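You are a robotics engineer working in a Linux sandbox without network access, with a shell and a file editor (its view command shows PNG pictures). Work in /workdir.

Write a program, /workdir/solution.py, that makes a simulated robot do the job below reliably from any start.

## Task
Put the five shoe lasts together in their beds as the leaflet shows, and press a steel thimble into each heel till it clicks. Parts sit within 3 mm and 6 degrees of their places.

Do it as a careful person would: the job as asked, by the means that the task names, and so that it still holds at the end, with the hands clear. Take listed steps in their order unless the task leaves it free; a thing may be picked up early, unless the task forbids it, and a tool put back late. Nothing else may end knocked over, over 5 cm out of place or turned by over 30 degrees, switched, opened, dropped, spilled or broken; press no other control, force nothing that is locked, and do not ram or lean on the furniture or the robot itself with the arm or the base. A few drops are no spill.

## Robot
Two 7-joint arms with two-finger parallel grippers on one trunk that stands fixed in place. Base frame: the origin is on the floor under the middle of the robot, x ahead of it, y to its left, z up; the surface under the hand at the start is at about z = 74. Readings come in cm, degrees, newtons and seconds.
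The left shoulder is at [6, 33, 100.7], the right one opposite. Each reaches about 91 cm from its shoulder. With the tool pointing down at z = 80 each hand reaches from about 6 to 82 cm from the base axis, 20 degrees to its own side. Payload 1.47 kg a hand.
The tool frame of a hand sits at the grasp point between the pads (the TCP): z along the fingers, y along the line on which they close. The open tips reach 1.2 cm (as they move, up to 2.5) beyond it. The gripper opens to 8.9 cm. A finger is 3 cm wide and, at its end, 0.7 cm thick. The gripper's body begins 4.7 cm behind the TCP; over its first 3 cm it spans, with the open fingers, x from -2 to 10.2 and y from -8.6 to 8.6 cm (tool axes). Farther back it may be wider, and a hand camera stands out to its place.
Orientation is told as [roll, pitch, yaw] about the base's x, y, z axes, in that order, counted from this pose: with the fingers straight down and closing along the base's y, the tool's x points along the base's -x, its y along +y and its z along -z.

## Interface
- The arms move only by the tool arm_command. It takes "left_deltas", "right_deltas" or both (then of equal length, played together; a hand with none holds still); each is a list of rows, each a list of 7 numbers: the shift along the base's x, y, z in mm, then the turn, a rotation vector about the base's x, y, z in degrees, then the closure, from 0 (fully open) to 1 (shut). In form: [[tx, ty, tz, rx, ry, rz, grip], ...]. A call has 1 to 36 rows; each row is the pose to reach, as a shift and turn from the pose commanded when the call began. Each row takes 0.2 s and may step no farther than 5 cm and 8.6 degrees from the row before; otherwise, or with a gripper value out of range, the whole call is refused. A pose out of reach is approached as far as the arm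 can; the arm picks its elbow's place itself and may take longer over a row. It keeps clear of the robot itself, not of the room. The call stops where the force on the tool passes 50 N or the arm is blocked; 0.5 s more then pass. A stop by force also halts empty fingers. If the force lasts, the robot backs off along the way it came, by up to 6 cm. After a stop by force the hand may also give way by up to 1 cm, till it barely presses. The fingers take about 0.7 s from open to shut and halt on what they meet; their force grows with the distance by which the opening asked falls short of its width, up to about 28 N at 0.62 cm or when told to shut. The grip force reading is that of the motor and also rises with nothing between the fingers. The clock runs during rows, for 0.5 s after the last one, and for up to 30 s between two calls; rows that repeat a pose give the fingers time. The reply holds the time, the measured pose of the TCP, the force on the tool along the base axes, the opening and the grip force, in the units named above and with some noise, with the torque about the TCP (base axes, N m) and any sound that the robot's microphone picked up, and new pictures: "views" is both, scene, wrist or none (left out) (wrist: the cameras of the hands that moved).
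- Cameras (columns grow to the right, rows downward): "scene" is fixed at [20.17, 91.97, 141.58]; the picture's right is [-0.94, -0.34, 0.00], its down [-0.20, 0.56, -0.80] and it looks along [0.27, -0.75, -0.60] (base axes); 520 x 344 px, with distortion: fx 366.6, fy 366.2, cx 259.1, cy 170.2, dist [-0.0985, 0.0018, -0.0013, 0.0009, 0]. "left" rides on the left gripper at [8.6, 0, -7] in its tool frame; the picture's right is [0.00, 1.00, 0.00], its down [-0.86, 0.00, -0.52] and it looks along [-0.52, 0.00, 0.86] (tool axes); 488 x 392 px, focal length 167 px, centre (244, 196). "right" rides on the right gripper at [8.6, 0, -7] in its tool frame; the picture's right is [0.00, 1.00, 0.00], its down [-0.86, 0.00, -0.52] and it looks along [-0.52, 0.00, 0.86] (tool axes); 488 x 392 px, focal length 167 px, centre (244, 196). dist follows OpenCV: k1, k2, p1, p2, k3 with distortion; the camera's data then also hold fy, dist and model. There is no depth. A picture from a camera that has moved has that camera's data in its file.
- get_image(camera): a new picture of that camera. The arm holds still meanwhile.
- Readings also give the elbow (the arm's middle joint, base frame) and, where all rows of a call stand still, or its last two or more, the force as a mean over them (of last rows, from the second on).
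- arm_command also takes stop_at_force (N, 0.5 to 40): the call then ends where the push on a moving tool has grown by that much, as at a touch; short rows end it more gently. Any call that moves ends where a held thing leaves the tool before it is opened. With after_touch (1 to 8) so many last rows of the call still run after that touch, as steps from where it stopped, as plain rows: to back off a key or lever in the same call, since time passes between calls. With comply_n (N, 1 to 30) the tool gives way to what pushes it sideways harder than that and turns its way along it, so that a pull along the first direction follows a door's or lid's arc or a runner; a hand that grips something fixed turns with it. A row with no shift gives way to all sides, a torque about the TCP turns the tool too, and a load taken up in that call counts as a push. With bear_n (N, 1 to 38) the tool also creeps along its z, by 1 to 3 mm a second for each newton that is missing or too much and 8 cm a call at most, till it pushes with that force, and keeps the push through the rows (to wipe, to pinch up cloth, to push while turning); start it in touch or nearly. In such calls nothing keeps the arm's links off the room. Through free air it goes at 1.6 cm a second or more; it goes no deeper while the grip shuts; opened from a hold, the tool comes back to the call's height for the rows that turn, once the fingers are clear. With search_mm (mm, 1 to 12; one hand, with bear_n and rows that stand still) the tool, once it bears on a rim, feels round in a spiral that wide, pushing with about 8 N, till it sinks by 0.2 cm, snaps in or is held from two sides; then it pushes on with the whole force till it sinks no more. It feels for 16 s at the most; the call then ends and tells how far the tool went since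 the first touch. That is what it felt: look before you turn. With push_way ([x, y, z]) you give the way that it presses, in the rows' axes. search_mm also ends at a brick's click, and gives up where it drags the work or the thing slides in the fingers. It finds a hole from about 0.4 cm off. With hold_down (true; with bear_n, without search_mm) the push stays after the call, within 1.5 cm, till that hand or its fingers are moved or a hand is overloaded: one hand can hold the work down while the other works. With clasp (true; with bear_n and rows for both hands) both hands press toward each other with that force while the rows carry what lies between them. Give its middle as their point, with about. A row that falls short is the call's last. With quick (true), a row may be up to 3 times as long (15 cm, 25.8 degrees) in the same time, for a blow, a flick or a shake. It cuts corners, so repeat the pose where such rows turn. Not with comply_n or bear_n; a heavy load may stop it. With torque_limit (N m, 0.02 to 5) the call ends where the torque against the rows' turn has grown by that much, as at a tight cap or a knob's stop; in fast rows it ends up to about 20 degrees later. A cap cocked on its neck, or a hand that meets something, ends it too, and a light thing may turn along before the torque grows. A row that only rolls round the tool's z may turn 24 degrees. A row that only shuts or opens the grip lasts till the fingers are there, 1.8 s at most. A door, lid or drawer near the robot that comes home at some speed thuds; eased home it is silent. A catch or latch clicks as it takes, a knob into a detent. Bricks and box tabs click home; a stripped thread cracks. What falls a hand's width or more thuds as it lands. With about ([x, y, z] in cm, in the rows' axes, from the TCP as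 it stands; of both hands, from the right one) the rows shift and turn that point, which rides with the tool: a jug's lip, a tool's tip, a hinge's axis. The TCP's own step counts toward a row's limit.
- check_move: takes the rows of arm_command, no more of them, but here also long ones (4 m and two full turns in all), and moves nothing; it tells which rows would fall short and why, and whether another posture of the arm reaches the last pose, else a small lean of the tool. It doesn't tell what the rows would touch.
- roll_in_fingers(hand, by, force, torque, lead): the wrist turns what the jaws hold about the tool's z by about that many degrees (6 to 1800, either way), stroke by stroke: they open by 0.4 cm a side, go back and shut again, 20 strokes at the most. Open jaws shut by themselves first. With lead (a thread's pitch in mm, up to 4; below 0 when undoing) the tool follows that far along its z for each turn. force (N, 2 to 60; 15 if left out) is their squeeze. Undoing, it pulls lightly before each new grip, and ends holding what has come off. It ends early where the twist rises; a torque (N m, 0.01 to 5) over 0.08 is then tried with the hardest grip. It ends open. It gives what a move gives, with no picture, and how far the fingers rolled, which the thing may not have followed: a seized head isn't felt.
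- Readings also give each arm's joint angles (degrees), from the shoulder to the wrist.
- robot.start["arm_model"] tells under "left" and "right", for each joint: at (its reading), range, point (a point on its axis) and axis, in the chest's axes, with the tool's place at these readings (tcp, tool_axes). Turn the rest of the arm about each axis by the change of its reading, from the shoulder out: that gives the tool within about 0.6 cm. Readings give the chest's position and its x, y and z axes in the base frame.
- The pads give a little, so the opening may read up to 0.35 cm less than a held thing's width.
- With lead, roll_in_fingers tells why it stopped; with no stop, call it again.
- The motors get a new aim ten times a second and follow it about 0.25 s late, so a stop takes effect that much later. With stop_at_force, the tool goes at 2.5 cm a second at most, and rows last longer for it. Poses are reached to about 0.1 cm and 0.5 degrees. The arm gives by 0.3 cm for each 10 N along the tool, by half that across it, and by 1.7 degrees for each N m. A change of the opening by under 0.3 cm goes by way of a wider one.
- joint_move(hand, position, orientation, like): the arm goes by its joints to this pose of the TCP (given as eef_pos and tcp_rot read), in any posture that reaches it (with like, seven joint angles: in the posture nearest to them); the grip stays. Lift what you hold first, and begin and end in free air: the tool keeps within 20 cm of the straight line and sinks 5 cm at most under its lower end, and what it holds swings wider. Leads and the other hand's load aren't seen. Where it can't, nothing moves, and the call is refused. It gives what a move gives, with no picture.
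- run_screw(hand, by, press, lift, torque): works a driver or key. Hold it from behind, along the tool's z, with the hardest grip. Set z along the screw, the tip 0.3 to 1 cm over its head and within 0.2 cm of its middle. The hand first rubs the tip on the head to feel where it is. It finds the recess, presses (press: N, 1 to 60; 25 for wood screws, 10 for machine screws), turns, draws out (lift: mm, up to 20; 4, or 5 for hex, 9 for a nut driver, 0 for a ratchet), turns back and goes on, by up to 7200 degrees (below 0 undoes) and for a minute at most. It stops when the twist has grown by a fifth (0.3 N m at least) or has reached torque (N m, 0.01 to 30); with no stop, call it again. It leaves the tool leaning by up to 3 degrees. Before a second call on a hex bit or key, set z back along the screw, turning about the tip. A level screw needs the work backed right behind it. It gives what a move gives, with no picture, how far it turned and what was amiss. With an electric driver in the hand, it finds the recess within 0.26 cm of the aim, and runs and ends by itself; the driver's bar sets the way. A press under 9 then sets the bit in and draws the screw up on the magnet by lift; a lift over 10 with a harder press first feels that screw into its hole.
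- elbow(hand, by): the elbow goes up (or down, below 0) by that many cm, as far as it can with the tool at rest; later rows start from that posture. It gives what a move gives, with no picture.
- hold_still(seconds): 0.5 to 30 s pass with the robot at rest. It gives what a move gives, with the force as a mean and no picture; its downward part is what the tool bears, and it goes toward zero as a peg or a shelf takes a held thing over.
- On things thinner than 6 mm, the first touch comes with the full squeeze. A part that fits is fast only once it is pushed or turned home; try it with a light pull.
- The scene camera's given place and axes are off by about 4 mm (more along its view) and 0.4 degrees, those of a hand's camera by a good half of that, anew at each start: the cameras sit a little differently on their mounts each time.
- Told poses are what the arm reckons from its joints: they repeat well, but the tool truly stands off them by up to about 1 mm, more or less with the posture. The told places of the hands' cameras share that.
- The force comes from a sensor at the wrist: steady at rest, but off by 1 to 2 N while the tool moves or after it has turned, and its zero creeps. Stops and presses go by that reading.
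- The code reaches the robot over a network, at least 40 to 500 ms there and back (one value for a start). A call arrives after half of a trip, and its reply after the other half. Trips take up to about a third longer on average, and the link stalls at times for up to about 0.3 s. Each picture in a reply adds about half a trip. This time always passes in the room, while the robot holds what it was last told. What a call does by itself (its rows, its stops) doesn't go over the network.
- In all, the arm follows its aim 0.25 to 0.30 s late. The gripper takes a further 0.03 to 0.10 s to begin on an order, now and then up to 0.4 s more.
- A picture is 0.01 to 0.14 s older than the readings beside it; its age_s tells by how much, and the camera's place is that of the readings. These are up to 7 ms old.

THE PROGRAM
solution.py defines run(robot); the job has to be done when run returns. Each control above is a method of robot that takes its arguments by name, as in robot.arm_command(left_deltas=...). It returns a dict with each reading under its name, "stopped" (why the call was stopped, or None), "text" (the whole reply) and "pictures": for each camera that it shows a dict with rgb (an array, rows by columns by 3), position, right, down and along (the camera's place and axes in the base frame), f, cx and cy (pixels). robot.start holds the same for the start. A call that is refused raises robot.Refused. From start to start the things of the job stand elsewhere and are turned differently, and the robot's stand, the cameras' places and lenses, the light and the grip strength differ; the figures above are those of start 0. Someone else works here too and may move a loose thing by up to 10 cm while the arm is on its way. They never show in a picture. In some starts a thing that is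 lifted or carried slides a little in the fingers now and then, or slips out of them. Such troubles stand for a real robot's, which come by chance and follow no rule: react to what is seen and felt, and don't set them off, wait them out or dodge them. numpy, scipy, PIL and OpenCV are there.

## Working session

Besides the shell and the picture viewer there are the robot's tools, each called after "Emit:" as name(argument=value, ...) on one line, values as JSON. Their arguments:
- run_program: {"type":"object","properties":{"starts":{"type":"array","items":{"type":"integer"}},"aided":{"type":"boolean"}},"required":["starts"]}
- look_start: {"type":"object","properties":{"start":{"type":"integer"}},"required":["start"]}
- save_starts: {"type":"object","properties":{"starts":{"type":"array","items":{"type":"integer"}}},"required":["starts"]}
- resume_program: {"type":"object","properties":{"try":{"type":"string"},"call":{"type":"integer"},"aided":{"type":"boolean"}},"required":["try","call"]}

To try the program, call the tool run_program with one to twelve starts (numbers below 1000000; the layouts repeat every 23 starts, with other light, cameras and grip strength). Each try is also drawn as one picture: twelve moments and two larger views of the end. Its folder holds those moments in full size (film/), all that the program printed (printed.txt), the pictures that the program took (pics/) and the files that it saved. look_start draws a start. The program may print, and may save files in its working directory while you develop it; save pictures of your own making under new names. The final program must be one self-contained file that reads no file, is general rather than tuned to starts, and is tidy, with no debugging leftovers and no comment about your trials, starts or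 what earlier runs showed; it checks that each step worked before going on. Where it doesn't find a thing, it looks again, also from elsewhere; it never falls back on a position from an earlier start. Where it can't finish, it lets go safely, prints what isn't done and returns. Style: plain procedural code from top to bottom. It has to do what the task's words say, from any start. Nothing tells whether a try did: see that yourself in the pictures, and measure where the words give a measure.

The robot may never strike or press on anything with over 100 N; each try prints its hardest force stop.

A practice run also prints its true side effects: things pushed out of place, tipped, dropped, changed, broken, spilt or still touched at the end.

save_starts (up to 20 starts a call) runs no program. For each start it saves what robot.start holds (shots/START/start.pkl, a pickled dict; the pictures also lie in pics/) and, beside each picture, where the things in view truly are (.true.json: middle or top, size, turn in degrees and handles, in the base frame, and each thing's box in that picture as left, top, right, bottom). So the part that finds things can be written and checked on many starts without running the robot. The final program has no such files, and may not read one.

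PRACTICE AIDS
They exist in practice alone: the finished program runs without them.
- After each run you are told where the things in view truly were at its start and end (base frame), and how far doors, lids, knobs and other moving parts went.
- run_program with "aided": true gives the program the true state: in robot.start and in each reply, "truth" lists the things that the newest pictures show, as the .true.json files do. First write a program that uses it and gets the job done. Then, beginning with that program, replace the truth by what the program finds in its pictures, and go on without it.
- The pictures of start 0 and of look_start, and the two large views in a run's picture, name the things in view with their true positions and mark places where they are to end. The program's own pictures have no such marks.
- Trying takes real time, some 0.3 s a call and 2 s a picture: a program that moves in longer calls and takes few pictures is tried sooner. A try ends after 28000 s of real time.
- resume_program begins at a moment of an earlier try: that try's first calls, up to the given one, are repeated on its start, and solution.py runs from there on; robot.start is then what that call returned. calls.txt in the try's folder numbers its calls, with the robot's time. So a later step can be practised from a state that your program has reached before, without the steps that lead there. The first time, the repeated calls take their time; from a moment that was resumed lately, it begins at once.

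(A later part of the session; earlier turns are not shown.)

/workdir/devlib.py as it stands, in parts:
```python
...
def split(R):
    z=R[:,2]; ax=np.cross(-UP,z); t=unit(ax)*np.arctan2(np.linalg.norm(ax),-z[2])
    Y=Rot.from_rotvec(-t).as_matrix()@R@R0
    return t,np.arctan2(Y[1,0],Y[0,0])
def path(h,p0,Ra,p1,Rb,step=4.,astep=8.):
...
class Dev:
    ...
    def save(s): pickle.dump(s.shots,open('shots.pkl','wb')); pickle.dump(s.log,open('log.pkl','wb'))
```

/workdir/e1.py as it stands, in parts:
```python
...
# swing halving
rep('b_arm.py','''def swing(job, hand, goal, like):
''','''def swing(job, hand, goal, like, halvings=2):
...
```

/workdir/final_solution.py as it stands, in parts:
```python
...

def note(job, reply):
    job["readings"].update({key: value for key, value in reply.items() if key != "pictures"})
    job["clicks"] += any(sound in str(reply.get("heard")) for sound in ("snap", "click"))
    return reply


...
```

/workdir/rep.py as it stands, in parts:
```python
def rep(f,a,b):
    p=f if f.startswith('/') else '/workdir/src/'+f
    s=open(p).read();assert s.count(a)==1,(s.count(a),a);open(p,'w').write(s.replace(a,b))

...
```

```bash
cd /workdir && ls runs/031_start100 runs/031_start100/film && ls runs/031_start100/pics | tail -5 && head -5 runs/031_start100/calls.txt && for d in runs/031_start*; do echo $d snaps $(grep -c -i "snap" $d/calls.txt) thud $(grep -c -i "thud" $d/calls.txt) left $(grep -c "left the tool" $d/calls.txt); done
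```

```text
runs/031_start100:
calls.txt
film
film.png
pics
printed.txt
solution.py

runs/031_start100/film:
00_0s.png
01_40s.png
02_64s.png
03_123s.png
04_158s.png
05_227s.png
06_284s.png
07_391s.png
08_485s.png
09_673s.png
10_791s.png
11_905s.png
540_left.png
542_left.json
542_left.png
544_left.json
544_left.png
1 4.2 s joint_move
2 7.3 s joint_move
3 8.8 s arm_command
4 9.2 s get_image
5 11.7 s arm_command
runs/031_start100 snaps 0 thud 0 left 0
runs/031_start101 snaps 0 thud 0 left 0
runs/031_start102 snaps 0 thud 0 left 0
runs/031_start103 snaps 0 thud 0 left 0
runs/031_start104 snaps 0 thud 0 left 0
runs/031_start105 snaps 0 thud 0 left 0
runs/031_start106 snaps 0 thud 0 left 0
runs/031_start107 snaps 0 thud 0 left 0
runs/031_start108 snaps 0 thud 0 left 0
runs/031_start109 snaps 0 thud 0 left 0
runs/031_start110 snaps 0 thud 0 left 0
runs/031_start111 snaps 0 thud 0 left 0
```

View /workdir/runs/031_start103/film.png

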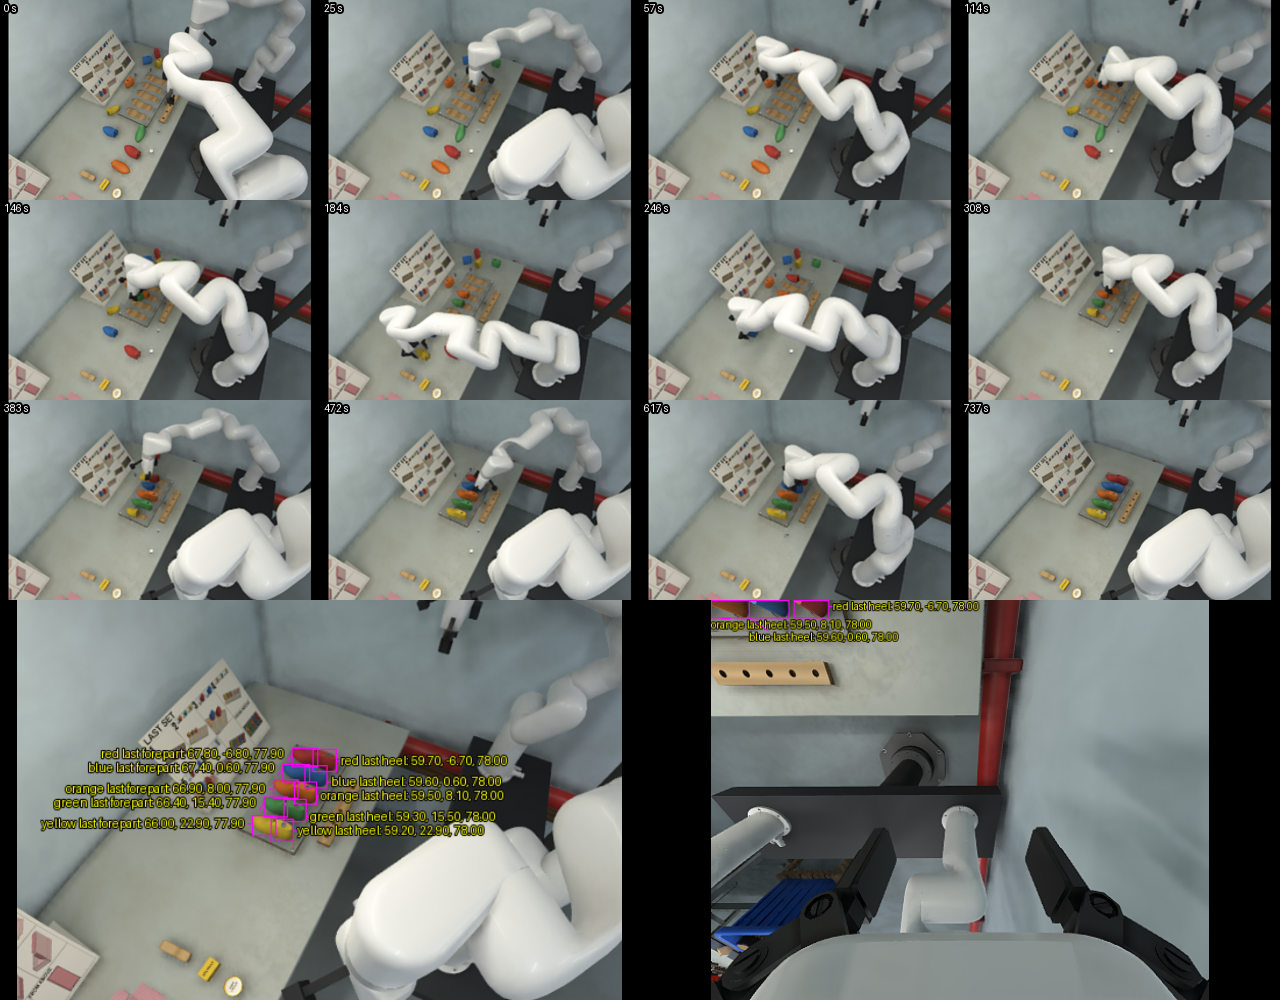

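```bash
cd /workdir && cat > /tmp/m.py <<'E'
import glob,sys
from PIL import Image,ImageDraw
ims=[]
for s in (100,103,104,107):
    f=sorted(glob.glob(f'runs/031_start{s}/pics/*_left.png')+glob.glob(f'runs/031_start{s}/pics/*_right.png'),key=lambda p:int(p.split('/')[-1].split('_')[0]))[-1]
    im=Image.open(f).convert('RGB').resize((732,588),Image.LANCZOS);ImageDraw.Draw(im).text((5,5),f,fill=(255,255,0));ims.append(im)
M=Image.new('RGB',(1464,1176))
for i,im in enumerate(ims):M.paste(im,((i%2)*732,(i//2)*588))
M.save('v/end031.png')
E
python3 /tmp/m.py; cut -d' ' -f4- runs/031_start106/calls.txt | sort | uniq -c; cat runs/031_start106/pics/544_*.json | head -30
```

```text
    313 arm_command
    184 get_image
    112 joint_movecat: 'runs/031_start106/pics/544_*.json': No such file or directory
```

View /workdir/v/end031.png

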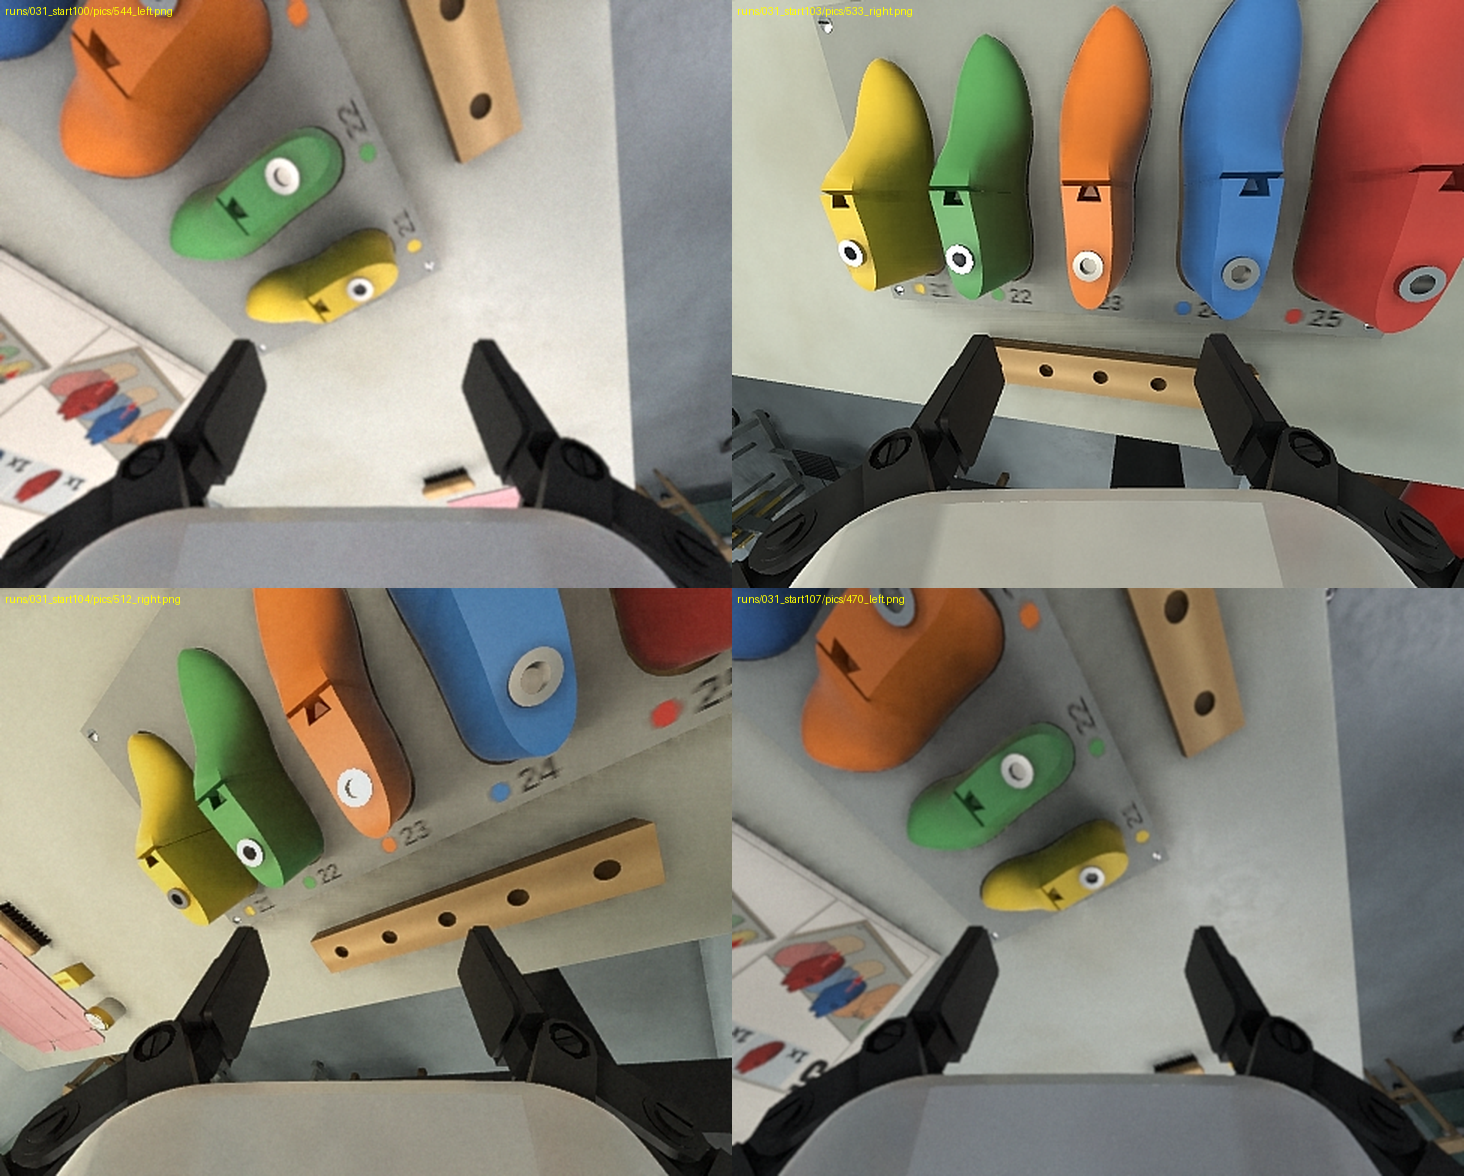

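```bash
cd /workdir && cat > /tmp/m.py <<'E'
import glob,sys
from PIL import Image,ImageDraw
ims=[]
for s in (100,107):
    fs=sorted(glob.glob(f'runs/031_start{s}/pics/*_left.png')+glob.glob(f'runs/031_start{s}/pics/*_right.png'),key=lambda p:int(p.split('/')[-1].split('_')[0]))[-4:-1]
    for f in fs:
        im=Image.open(f).convert('RGB');ImageDraw.Draw(im).text((5,5),f,fill=(255,255,0));ims.append(im)
M=Image.new('RGB',(1464,784))
for i,im in enumerate(ims):M.paste(im,((i%3)*488,(i//3)*392))
M.save('v/end031b.png')
E
python3 /tmp/m.py; ls start0 start0/pics; ls shots | head -50; ls shots/0/pics; cat shots/0/pics/*scene*.true.json | head -80
```

```text
start0:
pics

start0/pics:
000_left.json
000_left.png
000_right.json
000_right.png
000_scene.json
000_scene.png
0
1
10
11
12
13
14
15
16
17
18
19
2
20
21
22
3
4
5
6
7
8
9
000_left.json
000_left.png
000_left.true.json
000_right.json
000_right.png
000_right.true.json
000_scene.json
000_scene.png
000_scene.true.json
{"time_s": 0.0, "things": [{"name": "yellow last forepart", "centre": [74.2, 13.6, 76.7], "size": [5.2, 8.9, 5.5], "yaw": -166.0, "tilt": 0, "foot_top_z": [74.0, 79.5], "box": [174, 159, 194, 178]}, {"name": "yellow last heel", "centre": [64.8, -33.2, 76.8], "size": [4.2, 5.9, 5.6], "yaw": 83.0, "tilt": 0, "foot_top_z": [74.0, 79.6], "box": [256, 96, 272, 114]}, {"name": "green last forepart", "centre": [41.8, 48.5, 76.7], "size": [5.3, 9.3, 5.5], "yaw": -148.0, "tilt": 0, "foot_top_z": [74.0, 79.5], "box": [224, 268, 248, 305]}, {"name": "green last heel", "centre": [44.4, -25.2, 76.8], "size": [4.4, 6.2, 5.6], "yaw": 121.0, "tilt": 0, "foot_top_z": [74.0, 79.6], "box": [299, 113, 317, 132]}, {"name": "orange last forepart", "centre": [64.1, 49.5, 76.7], "size": [5.5, 9.7, 5.5], "yaw": 71.0, "tilt": 0, "foot_top_z":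 [74.0, 79.5], "box": [129, 235, 161, 276]}, {"name": "orange last heel", "centre": [80.5, -32.3, 76.8], "size": [4.5, 6.5, 5.6], "yaw": 159.0, "tilt": 0, "foot_top_z": [74.0, 79.6], "box": [220, 90, 236, 109]}, {"name": "blue last forepart", "centre": [57.4, 27.6, 76.7], "size": [5.6, 10.1, 5.5], "yaw": -168.0, "tilt": 0, "foot_top_z": [74.0, 79.5], "box": [200, 196, 224, 223]}, {"name": "blue last heel", "centre": [67.4, -21.8, 76.8], "size": [4.6, 6.8, 5.6], "yaw": -171.0, "tilt": 0, "foot_top_z": [74.0, 79.6], "box": [240, 105, 254, 126]}, {"name": "red last forepart", "centre": [60.2, 38.5, 76.7], "size": [5.8, 10.5, 5.5], "yaw": -79.0, "tilt": 0, "foot_top_z": [74.0, 79.5], "box": [165, 219, 205, 244]}, {"name": "red last heel", "centre": [53.8, -24.2, 76.8], "size": [4.7, 7.1, 5.6], "yaw": 83.0, "tilt": 0, "foot_top_z": [74.0, 79.6], "box": [273, 109, 294, 130]}, {"name": "steel thimble", "centre": [38.8, -1.5, 74.7], "size": [1.6, 1.6, 2.8], "yaw": 96.0, "tilt": 85, "foot_top_z": [73.6, 75.8], "box": [301, 162, 311, 168]}, {"name": "steel thimble", "centre": [39.2, 32.2, 75.4], "size": [1.6, 1.6, 2.8], "yaw": 155.0, "tilt": 0, "foot_top_z": [74.0, 76.8], "box": [267, 229, 273, 241]}, {"name": "steel thimble", "centre": [37.4, -6.0, 75.4], "size": [1.6, 1.6, 2.8], "yaw": -29.0, "tilt": 0, "foot_top_z": [74.0, 76.8], "box": [312, 151, 317, 160]}, {"name": "steel thimble", "centre": [40.2, 26.3, 75.4], "size": [1.6, 1.6, 2.8], "yaw": -5.0, "tilt": 0, "foot_top_z": [74.0, 76.8], "box": [272, 213, 278, 225]}, {"name": "steel thimble", "centre": [42.1, 15.9, 75.4], "size": [1.6, 1.6, 2.8], "yaw": 168.0, "tilt": 0, "foot_top_z": [74.0, 76.8], "box": [277, 188, 282, 198]}, {"name": "thimble block", "centre": [43.7, -2.5, 74.8], "size": [25.0, 4.0, 1.6], "yaw": -88.0, "tilt":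 0, "foot_top_z": [74.0, 75.6], "box": [275, 138, 307, 185]}]}
```

View /workdir/v/end031b.png

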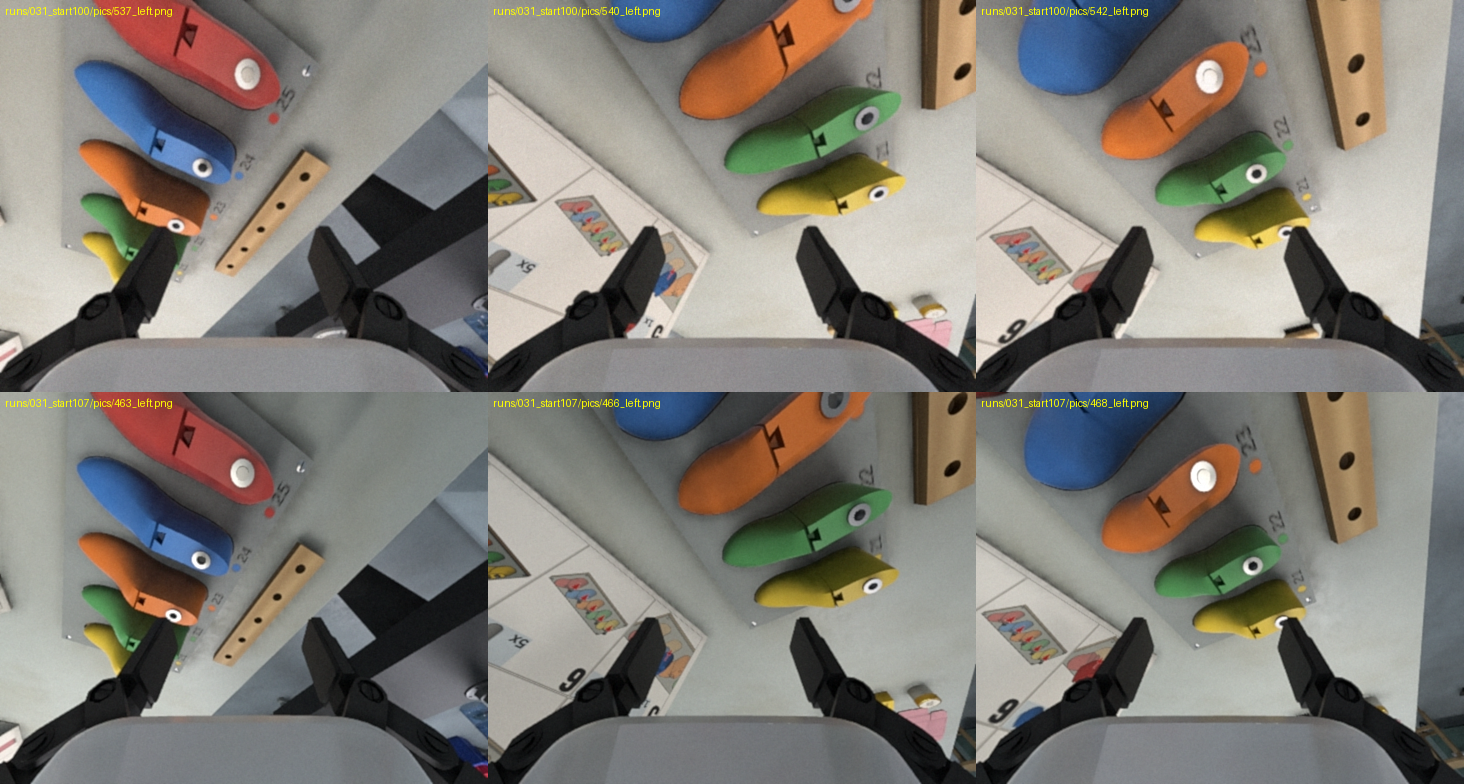

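View /workdir/start0/pics/000_scene.png

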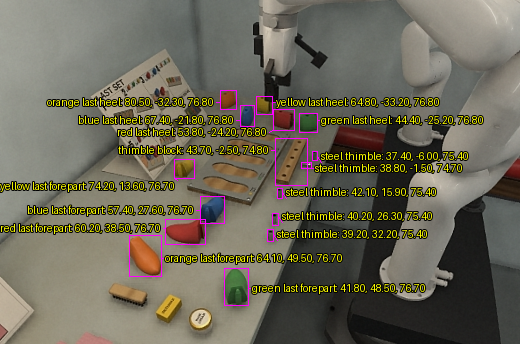

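```bash
cd /workdir && cp solution.py final_031.py && tail -2 runs/031_start111/calls.txt && cat > solution.py <<'E'
import numpy as np
def run(robot):
    def tr(tag,name):
        r=robot.get_image(camera="left")
        t=[(x["name"],x["centre"],x["yaw"],x["tilt"]) for x in (r["truth"]["things"] if isinstance(r["truth"],dict) else r["truth"]) if name in x["name"]]
        print(tag,r["left_eef_pos"],r["left_contact_force"],t)
    def rows(v,n,g,**k):
        return robot.arm_command(left_deltas=[[*(np.array(v)*10*(i+1)/n).tolist(),0,0,0,g] for i in range(n)],**k)
    for name,x,y in (("yellow",44.2,7.9),("green",44.2,0.5),("orange",44.4,-6.9)):
        robot.joint_move(hand="left",position=[x,y,92],orientation=[0,0,180])
        rows((0,0,0),1,0.45)
        rows((0,0,-12),10,0.45,stop_at_force=5)
        rows((0,0,0),1,1)
        tr("gripped",name)
        for ax in (0,1):
            for s in (1,-1):
                f0=np.array(robot.hold_still(seconds=0.5)["left_contact_force"])
                for i in range(25):
                    v=np.zeros(3);v[ax]=s*0.04
                    rows(v,1,1)
                    r=robot.hold_still(seconds=0.5)
                    f=np.array(r["left_contact_force"])
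                    if -s*f[ax]>3: break
                tr(f"axis {ax} side {s} steps {i}",name)
            v=np.zeros(3);v[ax]=0.25
            rows(v,3,1)
        rows((0,0,0),1,0.45)
        rows((0,0,12),6,0.45)
E
```

```text
418 617.8 s get_image
419 622.1 s joint_move
```

Emit:
resume_program(try="031_start111", call=419, aided=true)

```text
start 111: the program crashed; ended at 632 s after 5 calls; force stops 0; side effects: last heel21 is still touched; picture: runs/032_start111/film.png
truly, at the start (base frame, cm): yellow last forepart middle [60.4, 43.2, 76.7], turned 89.0 degrees; yellow last heel middle [60.4, -30.0, 76.8], turned -40.0 degrees; green last forepart middle [29.3, 23.1, 76.7], turned 18.0 degrees; green last heel middle [69.6, -24.6, 76.8], turned -72.0 degrees; orange last forepart middle [34.7, 38.4, 76.7], turned 38.0 degrees; orange last heel middle [34.1, -43.7, 76.8], turned 138.0 degrees; blue last forepart middle [54.4, 21.6, 76.7], turned -24.0 degrees; blue last heel middle [32.2, -27.0, 76.8], turned 28.0 degrees; red last forepart middle [41.9, 25.1, 76.7], turned -113.0 degrees; red last heel middle [54.7, -47.3, 76.8], turned 89.0 degrees; steel thimble middle [42.2, 13.3, 75.4], turned -121.0 degrees; steel thimble middle [37.4, -15.3, 75.4], turned 15.0 degrees; steel thimble middle [31.1, 10.2, 75.4], turned 15.0 degrees; steel thimble middle [45.9, -30.8, 75.4], turned 171.0 degrees; steel thimble middle [41.3, -29.9, 75.4], turned -13.0 degrees; thimble block middle [32.5, -7.0, 74.8], turned -90.0 degrees
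truly, at the end (base frame, cm): yellow last forepart middle [51.0, 7.8, 77.9], turned -90.0 degrees; yellow last heel middle [44.2, 8.0, 78.0], turned -90.0 degrees; green last forepart middle [51.4, 0.4, 77.9], turned -90.0 degrees; green last heel middle [44.2, 0.5, 78.0], turned -90.0 degrees; orange last forepart middle [51.8, -7.0, 77.9], turned -90.0 degrees; orange last heel middle [44.4, -6.9, 78.0], turned -90.0 degrees; blue last forepart middle [52.4, -14.4, 77.9], turned -90.0 degrees; blue last heel middle [44.6, -14.3, 78.0], turned -89.0 degrees; red last forepart middle [52.8, -21.7, 77.9], turned -90.0 degrees; red last heel middle [44.7, -21.7, 78.0], turned -90.0 degrees; steel thimble middle [43.8, 7.9, 79.7], turned -44.0 degrees; steel thimble middle [43.8, -7.0, 79.7], turned -165.0 degrees; steel thimble middle [43.7, 0.4, 79.7], turned 15.0 degrees; steel thimble middle [43.8, -21.8, 79.7], turned 6.0 degrees; steel thimble middle [43.8, -14.4, 79.7], turned -161.0 degrees; thimble block middle [32.5, -7.0, 74.8], turned -90.0 degrees
Traceback (most recent call last):
  File "solution.py", line 14, in run
    tr("gripped",name)
    ~~^^^^^^^^^^^^^^^^
  File "solution.py", line 6, in tr
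    print(tag,r["left_eef_pos"],r["left_contact_force"],t)
              ~^^^^^^^^^^^^^^^^
KeyError: 'left_eef_pos'
```

```bash
cd /workdir && sed -i 's/        print(tag,r\["left_eef_pos"\]/        r=robot.hold_still(seconds=0.5)\n        print(tag,r["left_eef_pos"]/' solution.py && sed -n 1,9p solution.py
```

```text
import numpy as np
def run(robot):
    def tr(tag,name):
        r=robot.get_image(camera="left")
        t=[(x["name"],x["centre"],x["yaw"],x["tilt"]) for x in (r["truth"]["things"] if isinstance(r["truth"],dict) else r["truth"]) if name in x["name"]]
        r=robot.hold_still(seconds=0.5)
        print(tag,r["left_eef_pos"],r["left_contact_force"],t)
    def rows(v,n,g,**k):
        return robot.arm_command(left_deltas=[[*(np.array(v)*10*(i+1)/n).tolist(),0,0,0,g] for i in range(n)],**k)
```

Emit:
resume_program(try="031_start111", call=419, aided=true)

```text
start 111: the program ran to its end; ended at 925 s after 322 calls; force stops 0; side effects: none; picture: runs/033_start111/film.png
truly, at the start (base frame, cm): yellow last forepart middle [60.4, 43.2, 76.7], turned 89.0 degrees; yellow last heel middle [60.4, -30.0, 76.8], turned -40.0 degrees; green last forepart middle [29.3, 23.1, 76.7], turned 18.0 degrees; green last heel middle [69.6, -24.6, 76.8], turned -72.0 degrees; orange last forepart middle [34.7, 38.4, 76.7], turned 38.0 degrees; orange last heel middle [34.1, -43.7, 76.8], turned 138.0 degrees; blue last forepart middle [54.4, 21.6, 76.7], turned -24.0 degrees; blue last heel middle [32.2, -27.0, 76.8], turned 28.0 degrees; red last forepart middle [41.9, 25.1, 76.7], turned -113.0 degrees; red last heel middle [54.7, -47.3, 76.8], turned 89.0 degrees; steel thimble middle [42.2, 13.3, 75.4], turned -121.0 degrees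; steel thimble middle [37.4, -15.3, 75.4], turned 15.0 degrees; steel thimble middle [31.1, 10.2, 75.4], turned 15.0 degrees; steel thimble middle [45.9, -30.8, 75.4], turned 171.0 degrees; steel thimble middle [41.3, -29.9, 75.4], turned -13.0 degrees; thimble block middle [32.5, -7.0, 74.8], turned -90.0 degrees
truly, at the end (base frame, cm): yellow last forepart middle [50.7, 7.8, 77.9], turned -89.0 degrees; yellow last heel middle [43.9, 7.8, 78.0], turned -91.0 degrees; green last forepart middle [51.3, 0.4, 77.9], turned -89.0 degrees; green last heel middle [44.1, 0.4, 78.0], turned -91.0 degrees; orange last forepart middle [51.7, -7.0, 77.9], turned -89.0 degrees; orange last heel middle [44.3, -6.9, 78.0], turned -91.0 degrees; blue last forepart middle [52.4, -14.4, 77.9], turned -90.0 degrees; blue last heel middle [44.6, -14.3, 78.0], turned -89.0 degrees; red last forepart middle [52.8, -21.7, 77.9], turned -90.0 degrees; red last heel middle [44.7, -21.7, 78.0], turned -90.0 degrees; steel thimble middle [43.5, 7.8, 79.7], turned -45.0 degrees; steel thimble middle [43.6, -7.0, 79.7], turned -166.0 degrees; steel thimble middle [43.6, 0.3, 79.7], turned 14.0 degrees; steel thimble middle [43.8, -21.8, 79.7], turned 6.0 degrees; steel thimble middle [43.8, -14.4, 79.7], turned -161.0 degrees; thimble block middle [32.5, -7.0, 74.8], turned -90.0 degrees
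truly, parts that move: pink box left front ear turns from 90 (shut) to 0 (open) degrees: 0 at the start, 0 to 0 on the way, 0 at the end
gripped [44.24, 7.89, 80.0] [0.2, 0.4, -0.2] [('yellow last forepart', [51.0, 7.8, 77.9], -90.0, 0), ('yellow last heel', [44.2, 8.0, 78.0], -90.0, 0)]
axis 0 side 1 steps 3 [44.3, 7.91, 80.0] [-3.5, 1.0, 1.1] [('yellow last forepart', [51.0, 7.8, 77.9], -90.0, 0), ('yellow last heel', [44.2, 8.0, 78.0], -90.0, 0)]
axis 0 side -1 steps 15 [43.92, 7.91, 80.05] [4.1, -0.1, -0.3] [('yellow last forepart', [50.7, 7.8, 77.9], -91.0, 0), ('yellow last heel', [43.9, 8.0, 78.0], -90.0, 1)]
axis 1 side 1 steps 6 [44.01, 7.99, 80.06] [1.3, -3.6, 0.2] [('yellow last forepart', [50.7, 7.9, 77.9], -91.0, 0), ('yellow last heel', [44.0, 8.1, 78.0], -90.0, 1)]
axis 1 side -1 steps 14 [43.99, 7.69, 80.03] [0.4, 3.0, 0.0] [('yellow last forepart', [50.8, 7.8, 77.9], -88.0, 0), ('yellow last heel', [43.9, 7.8, 78.0], -90.0, 0)]
gripped [44.19, 0.5, 80.03] [-0.2, -0.2, 0.8] [('green last forepart', [51.4, 0.4, 77.9], -90.0, 0), ('green last heel', [44.2, 0.6, 78.0], -90.0, 0)]
axis 0 side 1 steps 5 [44.36, 0.5, 80.07] [-3.9, 0.3, 1.3] [('green last forepart', [51.5, 0.4, 77.9], -90.0, 0), ('green last heel', [44.4, 0.6, 78.0], -90.0, 0)]
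axis 0 side -1 steps 14 [43.99, 0.49, 80.08] [3.3, -1.1, 0.5] [('green last forepart', [51.2, 0.5, 77.9], -90.0, 0), ('green last heel', [44.0, 0.6, 78.0], -90.0, 0)]
axis 1 side 1 steps 6 [44.13, 0.6, 80.07] [1.2, -3.7, 0.4] [('green last forepart', [51.3, 0.5, 77.9], -90.0, 0), ('green last heel', [44.2, 0.7, 78.0], -90.0, 0)]
axis 1 side -1 steps 14 [44.09, 0.26, 80.06] [0.4, 3.3, 0.6] [('green last forepart', [51.3, 0.4, 77.9], -88.0, 0), ('green last heel', [44.2, 0.4, 78.0], -90.0, 0)]
gripped [44.4, -6.88, 80.0] [0.1, -0.4, 0.4] [('orange last forepart', [51.8, -7.0, 77.9], -90.0, 0), ('orange last heel', [44.4, -6.8, 78.0], -90.0, 0)]
axis 0 side 1 steps 6 [44.51, -6.94, 80.02] [-4.3, 0.6, 1.0] [('orange last forepart', [51.9, -7.0, 77.9], -90.0, 0), ('orange last heel', [44.5, -6.8, 78.0], -90.0, 0)]
axis 0 side -1 steps 16 [44.17, -6.89, 80.05] [3.4, -1.6, 0.3] [('orange last forepart', [51.7, -7.0, 77.9], -91.0, 0), ('orange last heel', [44.2, -6.8, 78.0], -90.0, 0)]
axis 1 side 1 steps 4 [44.29, -6.82, 80.04] [0.7, -3.1, 0.2] [('orange last forepart', [51.7, -7.0, 77.9], -91.0, 0), ('orange last heel', [44.3, -6.7, 78.0], -91.0, 0)]
axis 1 side -1 steps 13 [44.25, -7.11, 80.02] [-0.1, 3.4, 0.5] [('orange last forepart', [51.7, -7.0, 77.9], -88.0, 0), ('orange last heel', [44.3, -7.0, 78.0], -90.0, 0)]
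```

```bash
cd /workdir && cat > /tmp/p.py <<'E'
from rep import *
rep('b_arm.py','''def note(job, reply):
    job["readings"].update({key: value for key, value in reply.items() if key != "pictures"})
    job["clicks"] += any(sound in str(reply.get("heard")) for sound in ("snap", "click"))
    return reply
''','''MISHAPS = {"left the tool": "a thing slipped out of the fingers", "thud": "a thing was heard to fall"}


def note(job, reply):
    """Keep the readings of a reply, count its clicks, and tell the operator of any mishap."""
    job["readings"].update({key: value for key, value in reply.items() if key != "pictures"})
    job["clicks"] += any(sound in str(reply.get("heard")) for sound in ("snap", "click"))
    for sign, mishap in MISHAPS.items():
        if sign in f"{reply.get('stopped')} {reply.get('heard')}":
            print(f"At {job['readings']['clock']:.0f} s {mishap}.")
    return reply
''')
E
grep -n "def note" src/*.py; python3 -c "import sys;sys.path.insert(0,'.');exec(open('/tmp/p.py').read())"; python3 final.py && cp final_solution.py solution.py && diff final_031.py solution.py; grep -n -i "trial\|earlier\|debug\|todo\|start [0-9]\|runs\b" solution.py
```

```text
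src/b_arm.py:129:def note(job, reply):
unused ['run'] dups set()
once ['clock', 'cy', 'snap', 'fine', 'whole', 'name', 'thud', 'click', 'heard', 'cx', 'down', 'natural', 'stopped', 'along', 'rgb', 'position', 'dark', 'f', 'ij']
2089 lines
432a433,435
> MISHAPS = {"left the tool": "a thing slipped out of the fingers", "thud": "a thing was heard to fall"}
> 
> 
433a437
>     """Keep the readings of a reply, count its clicks, and tell the operator of any mishap."""
435a440,442
>     for sign, mishap in MISHAPS.items():
>         if sign in f"{reply.get('stopped')} {reply.get('heard')}":
>             print(f"At {job['readings']['clock']:.0f} s {mishap}.")
```

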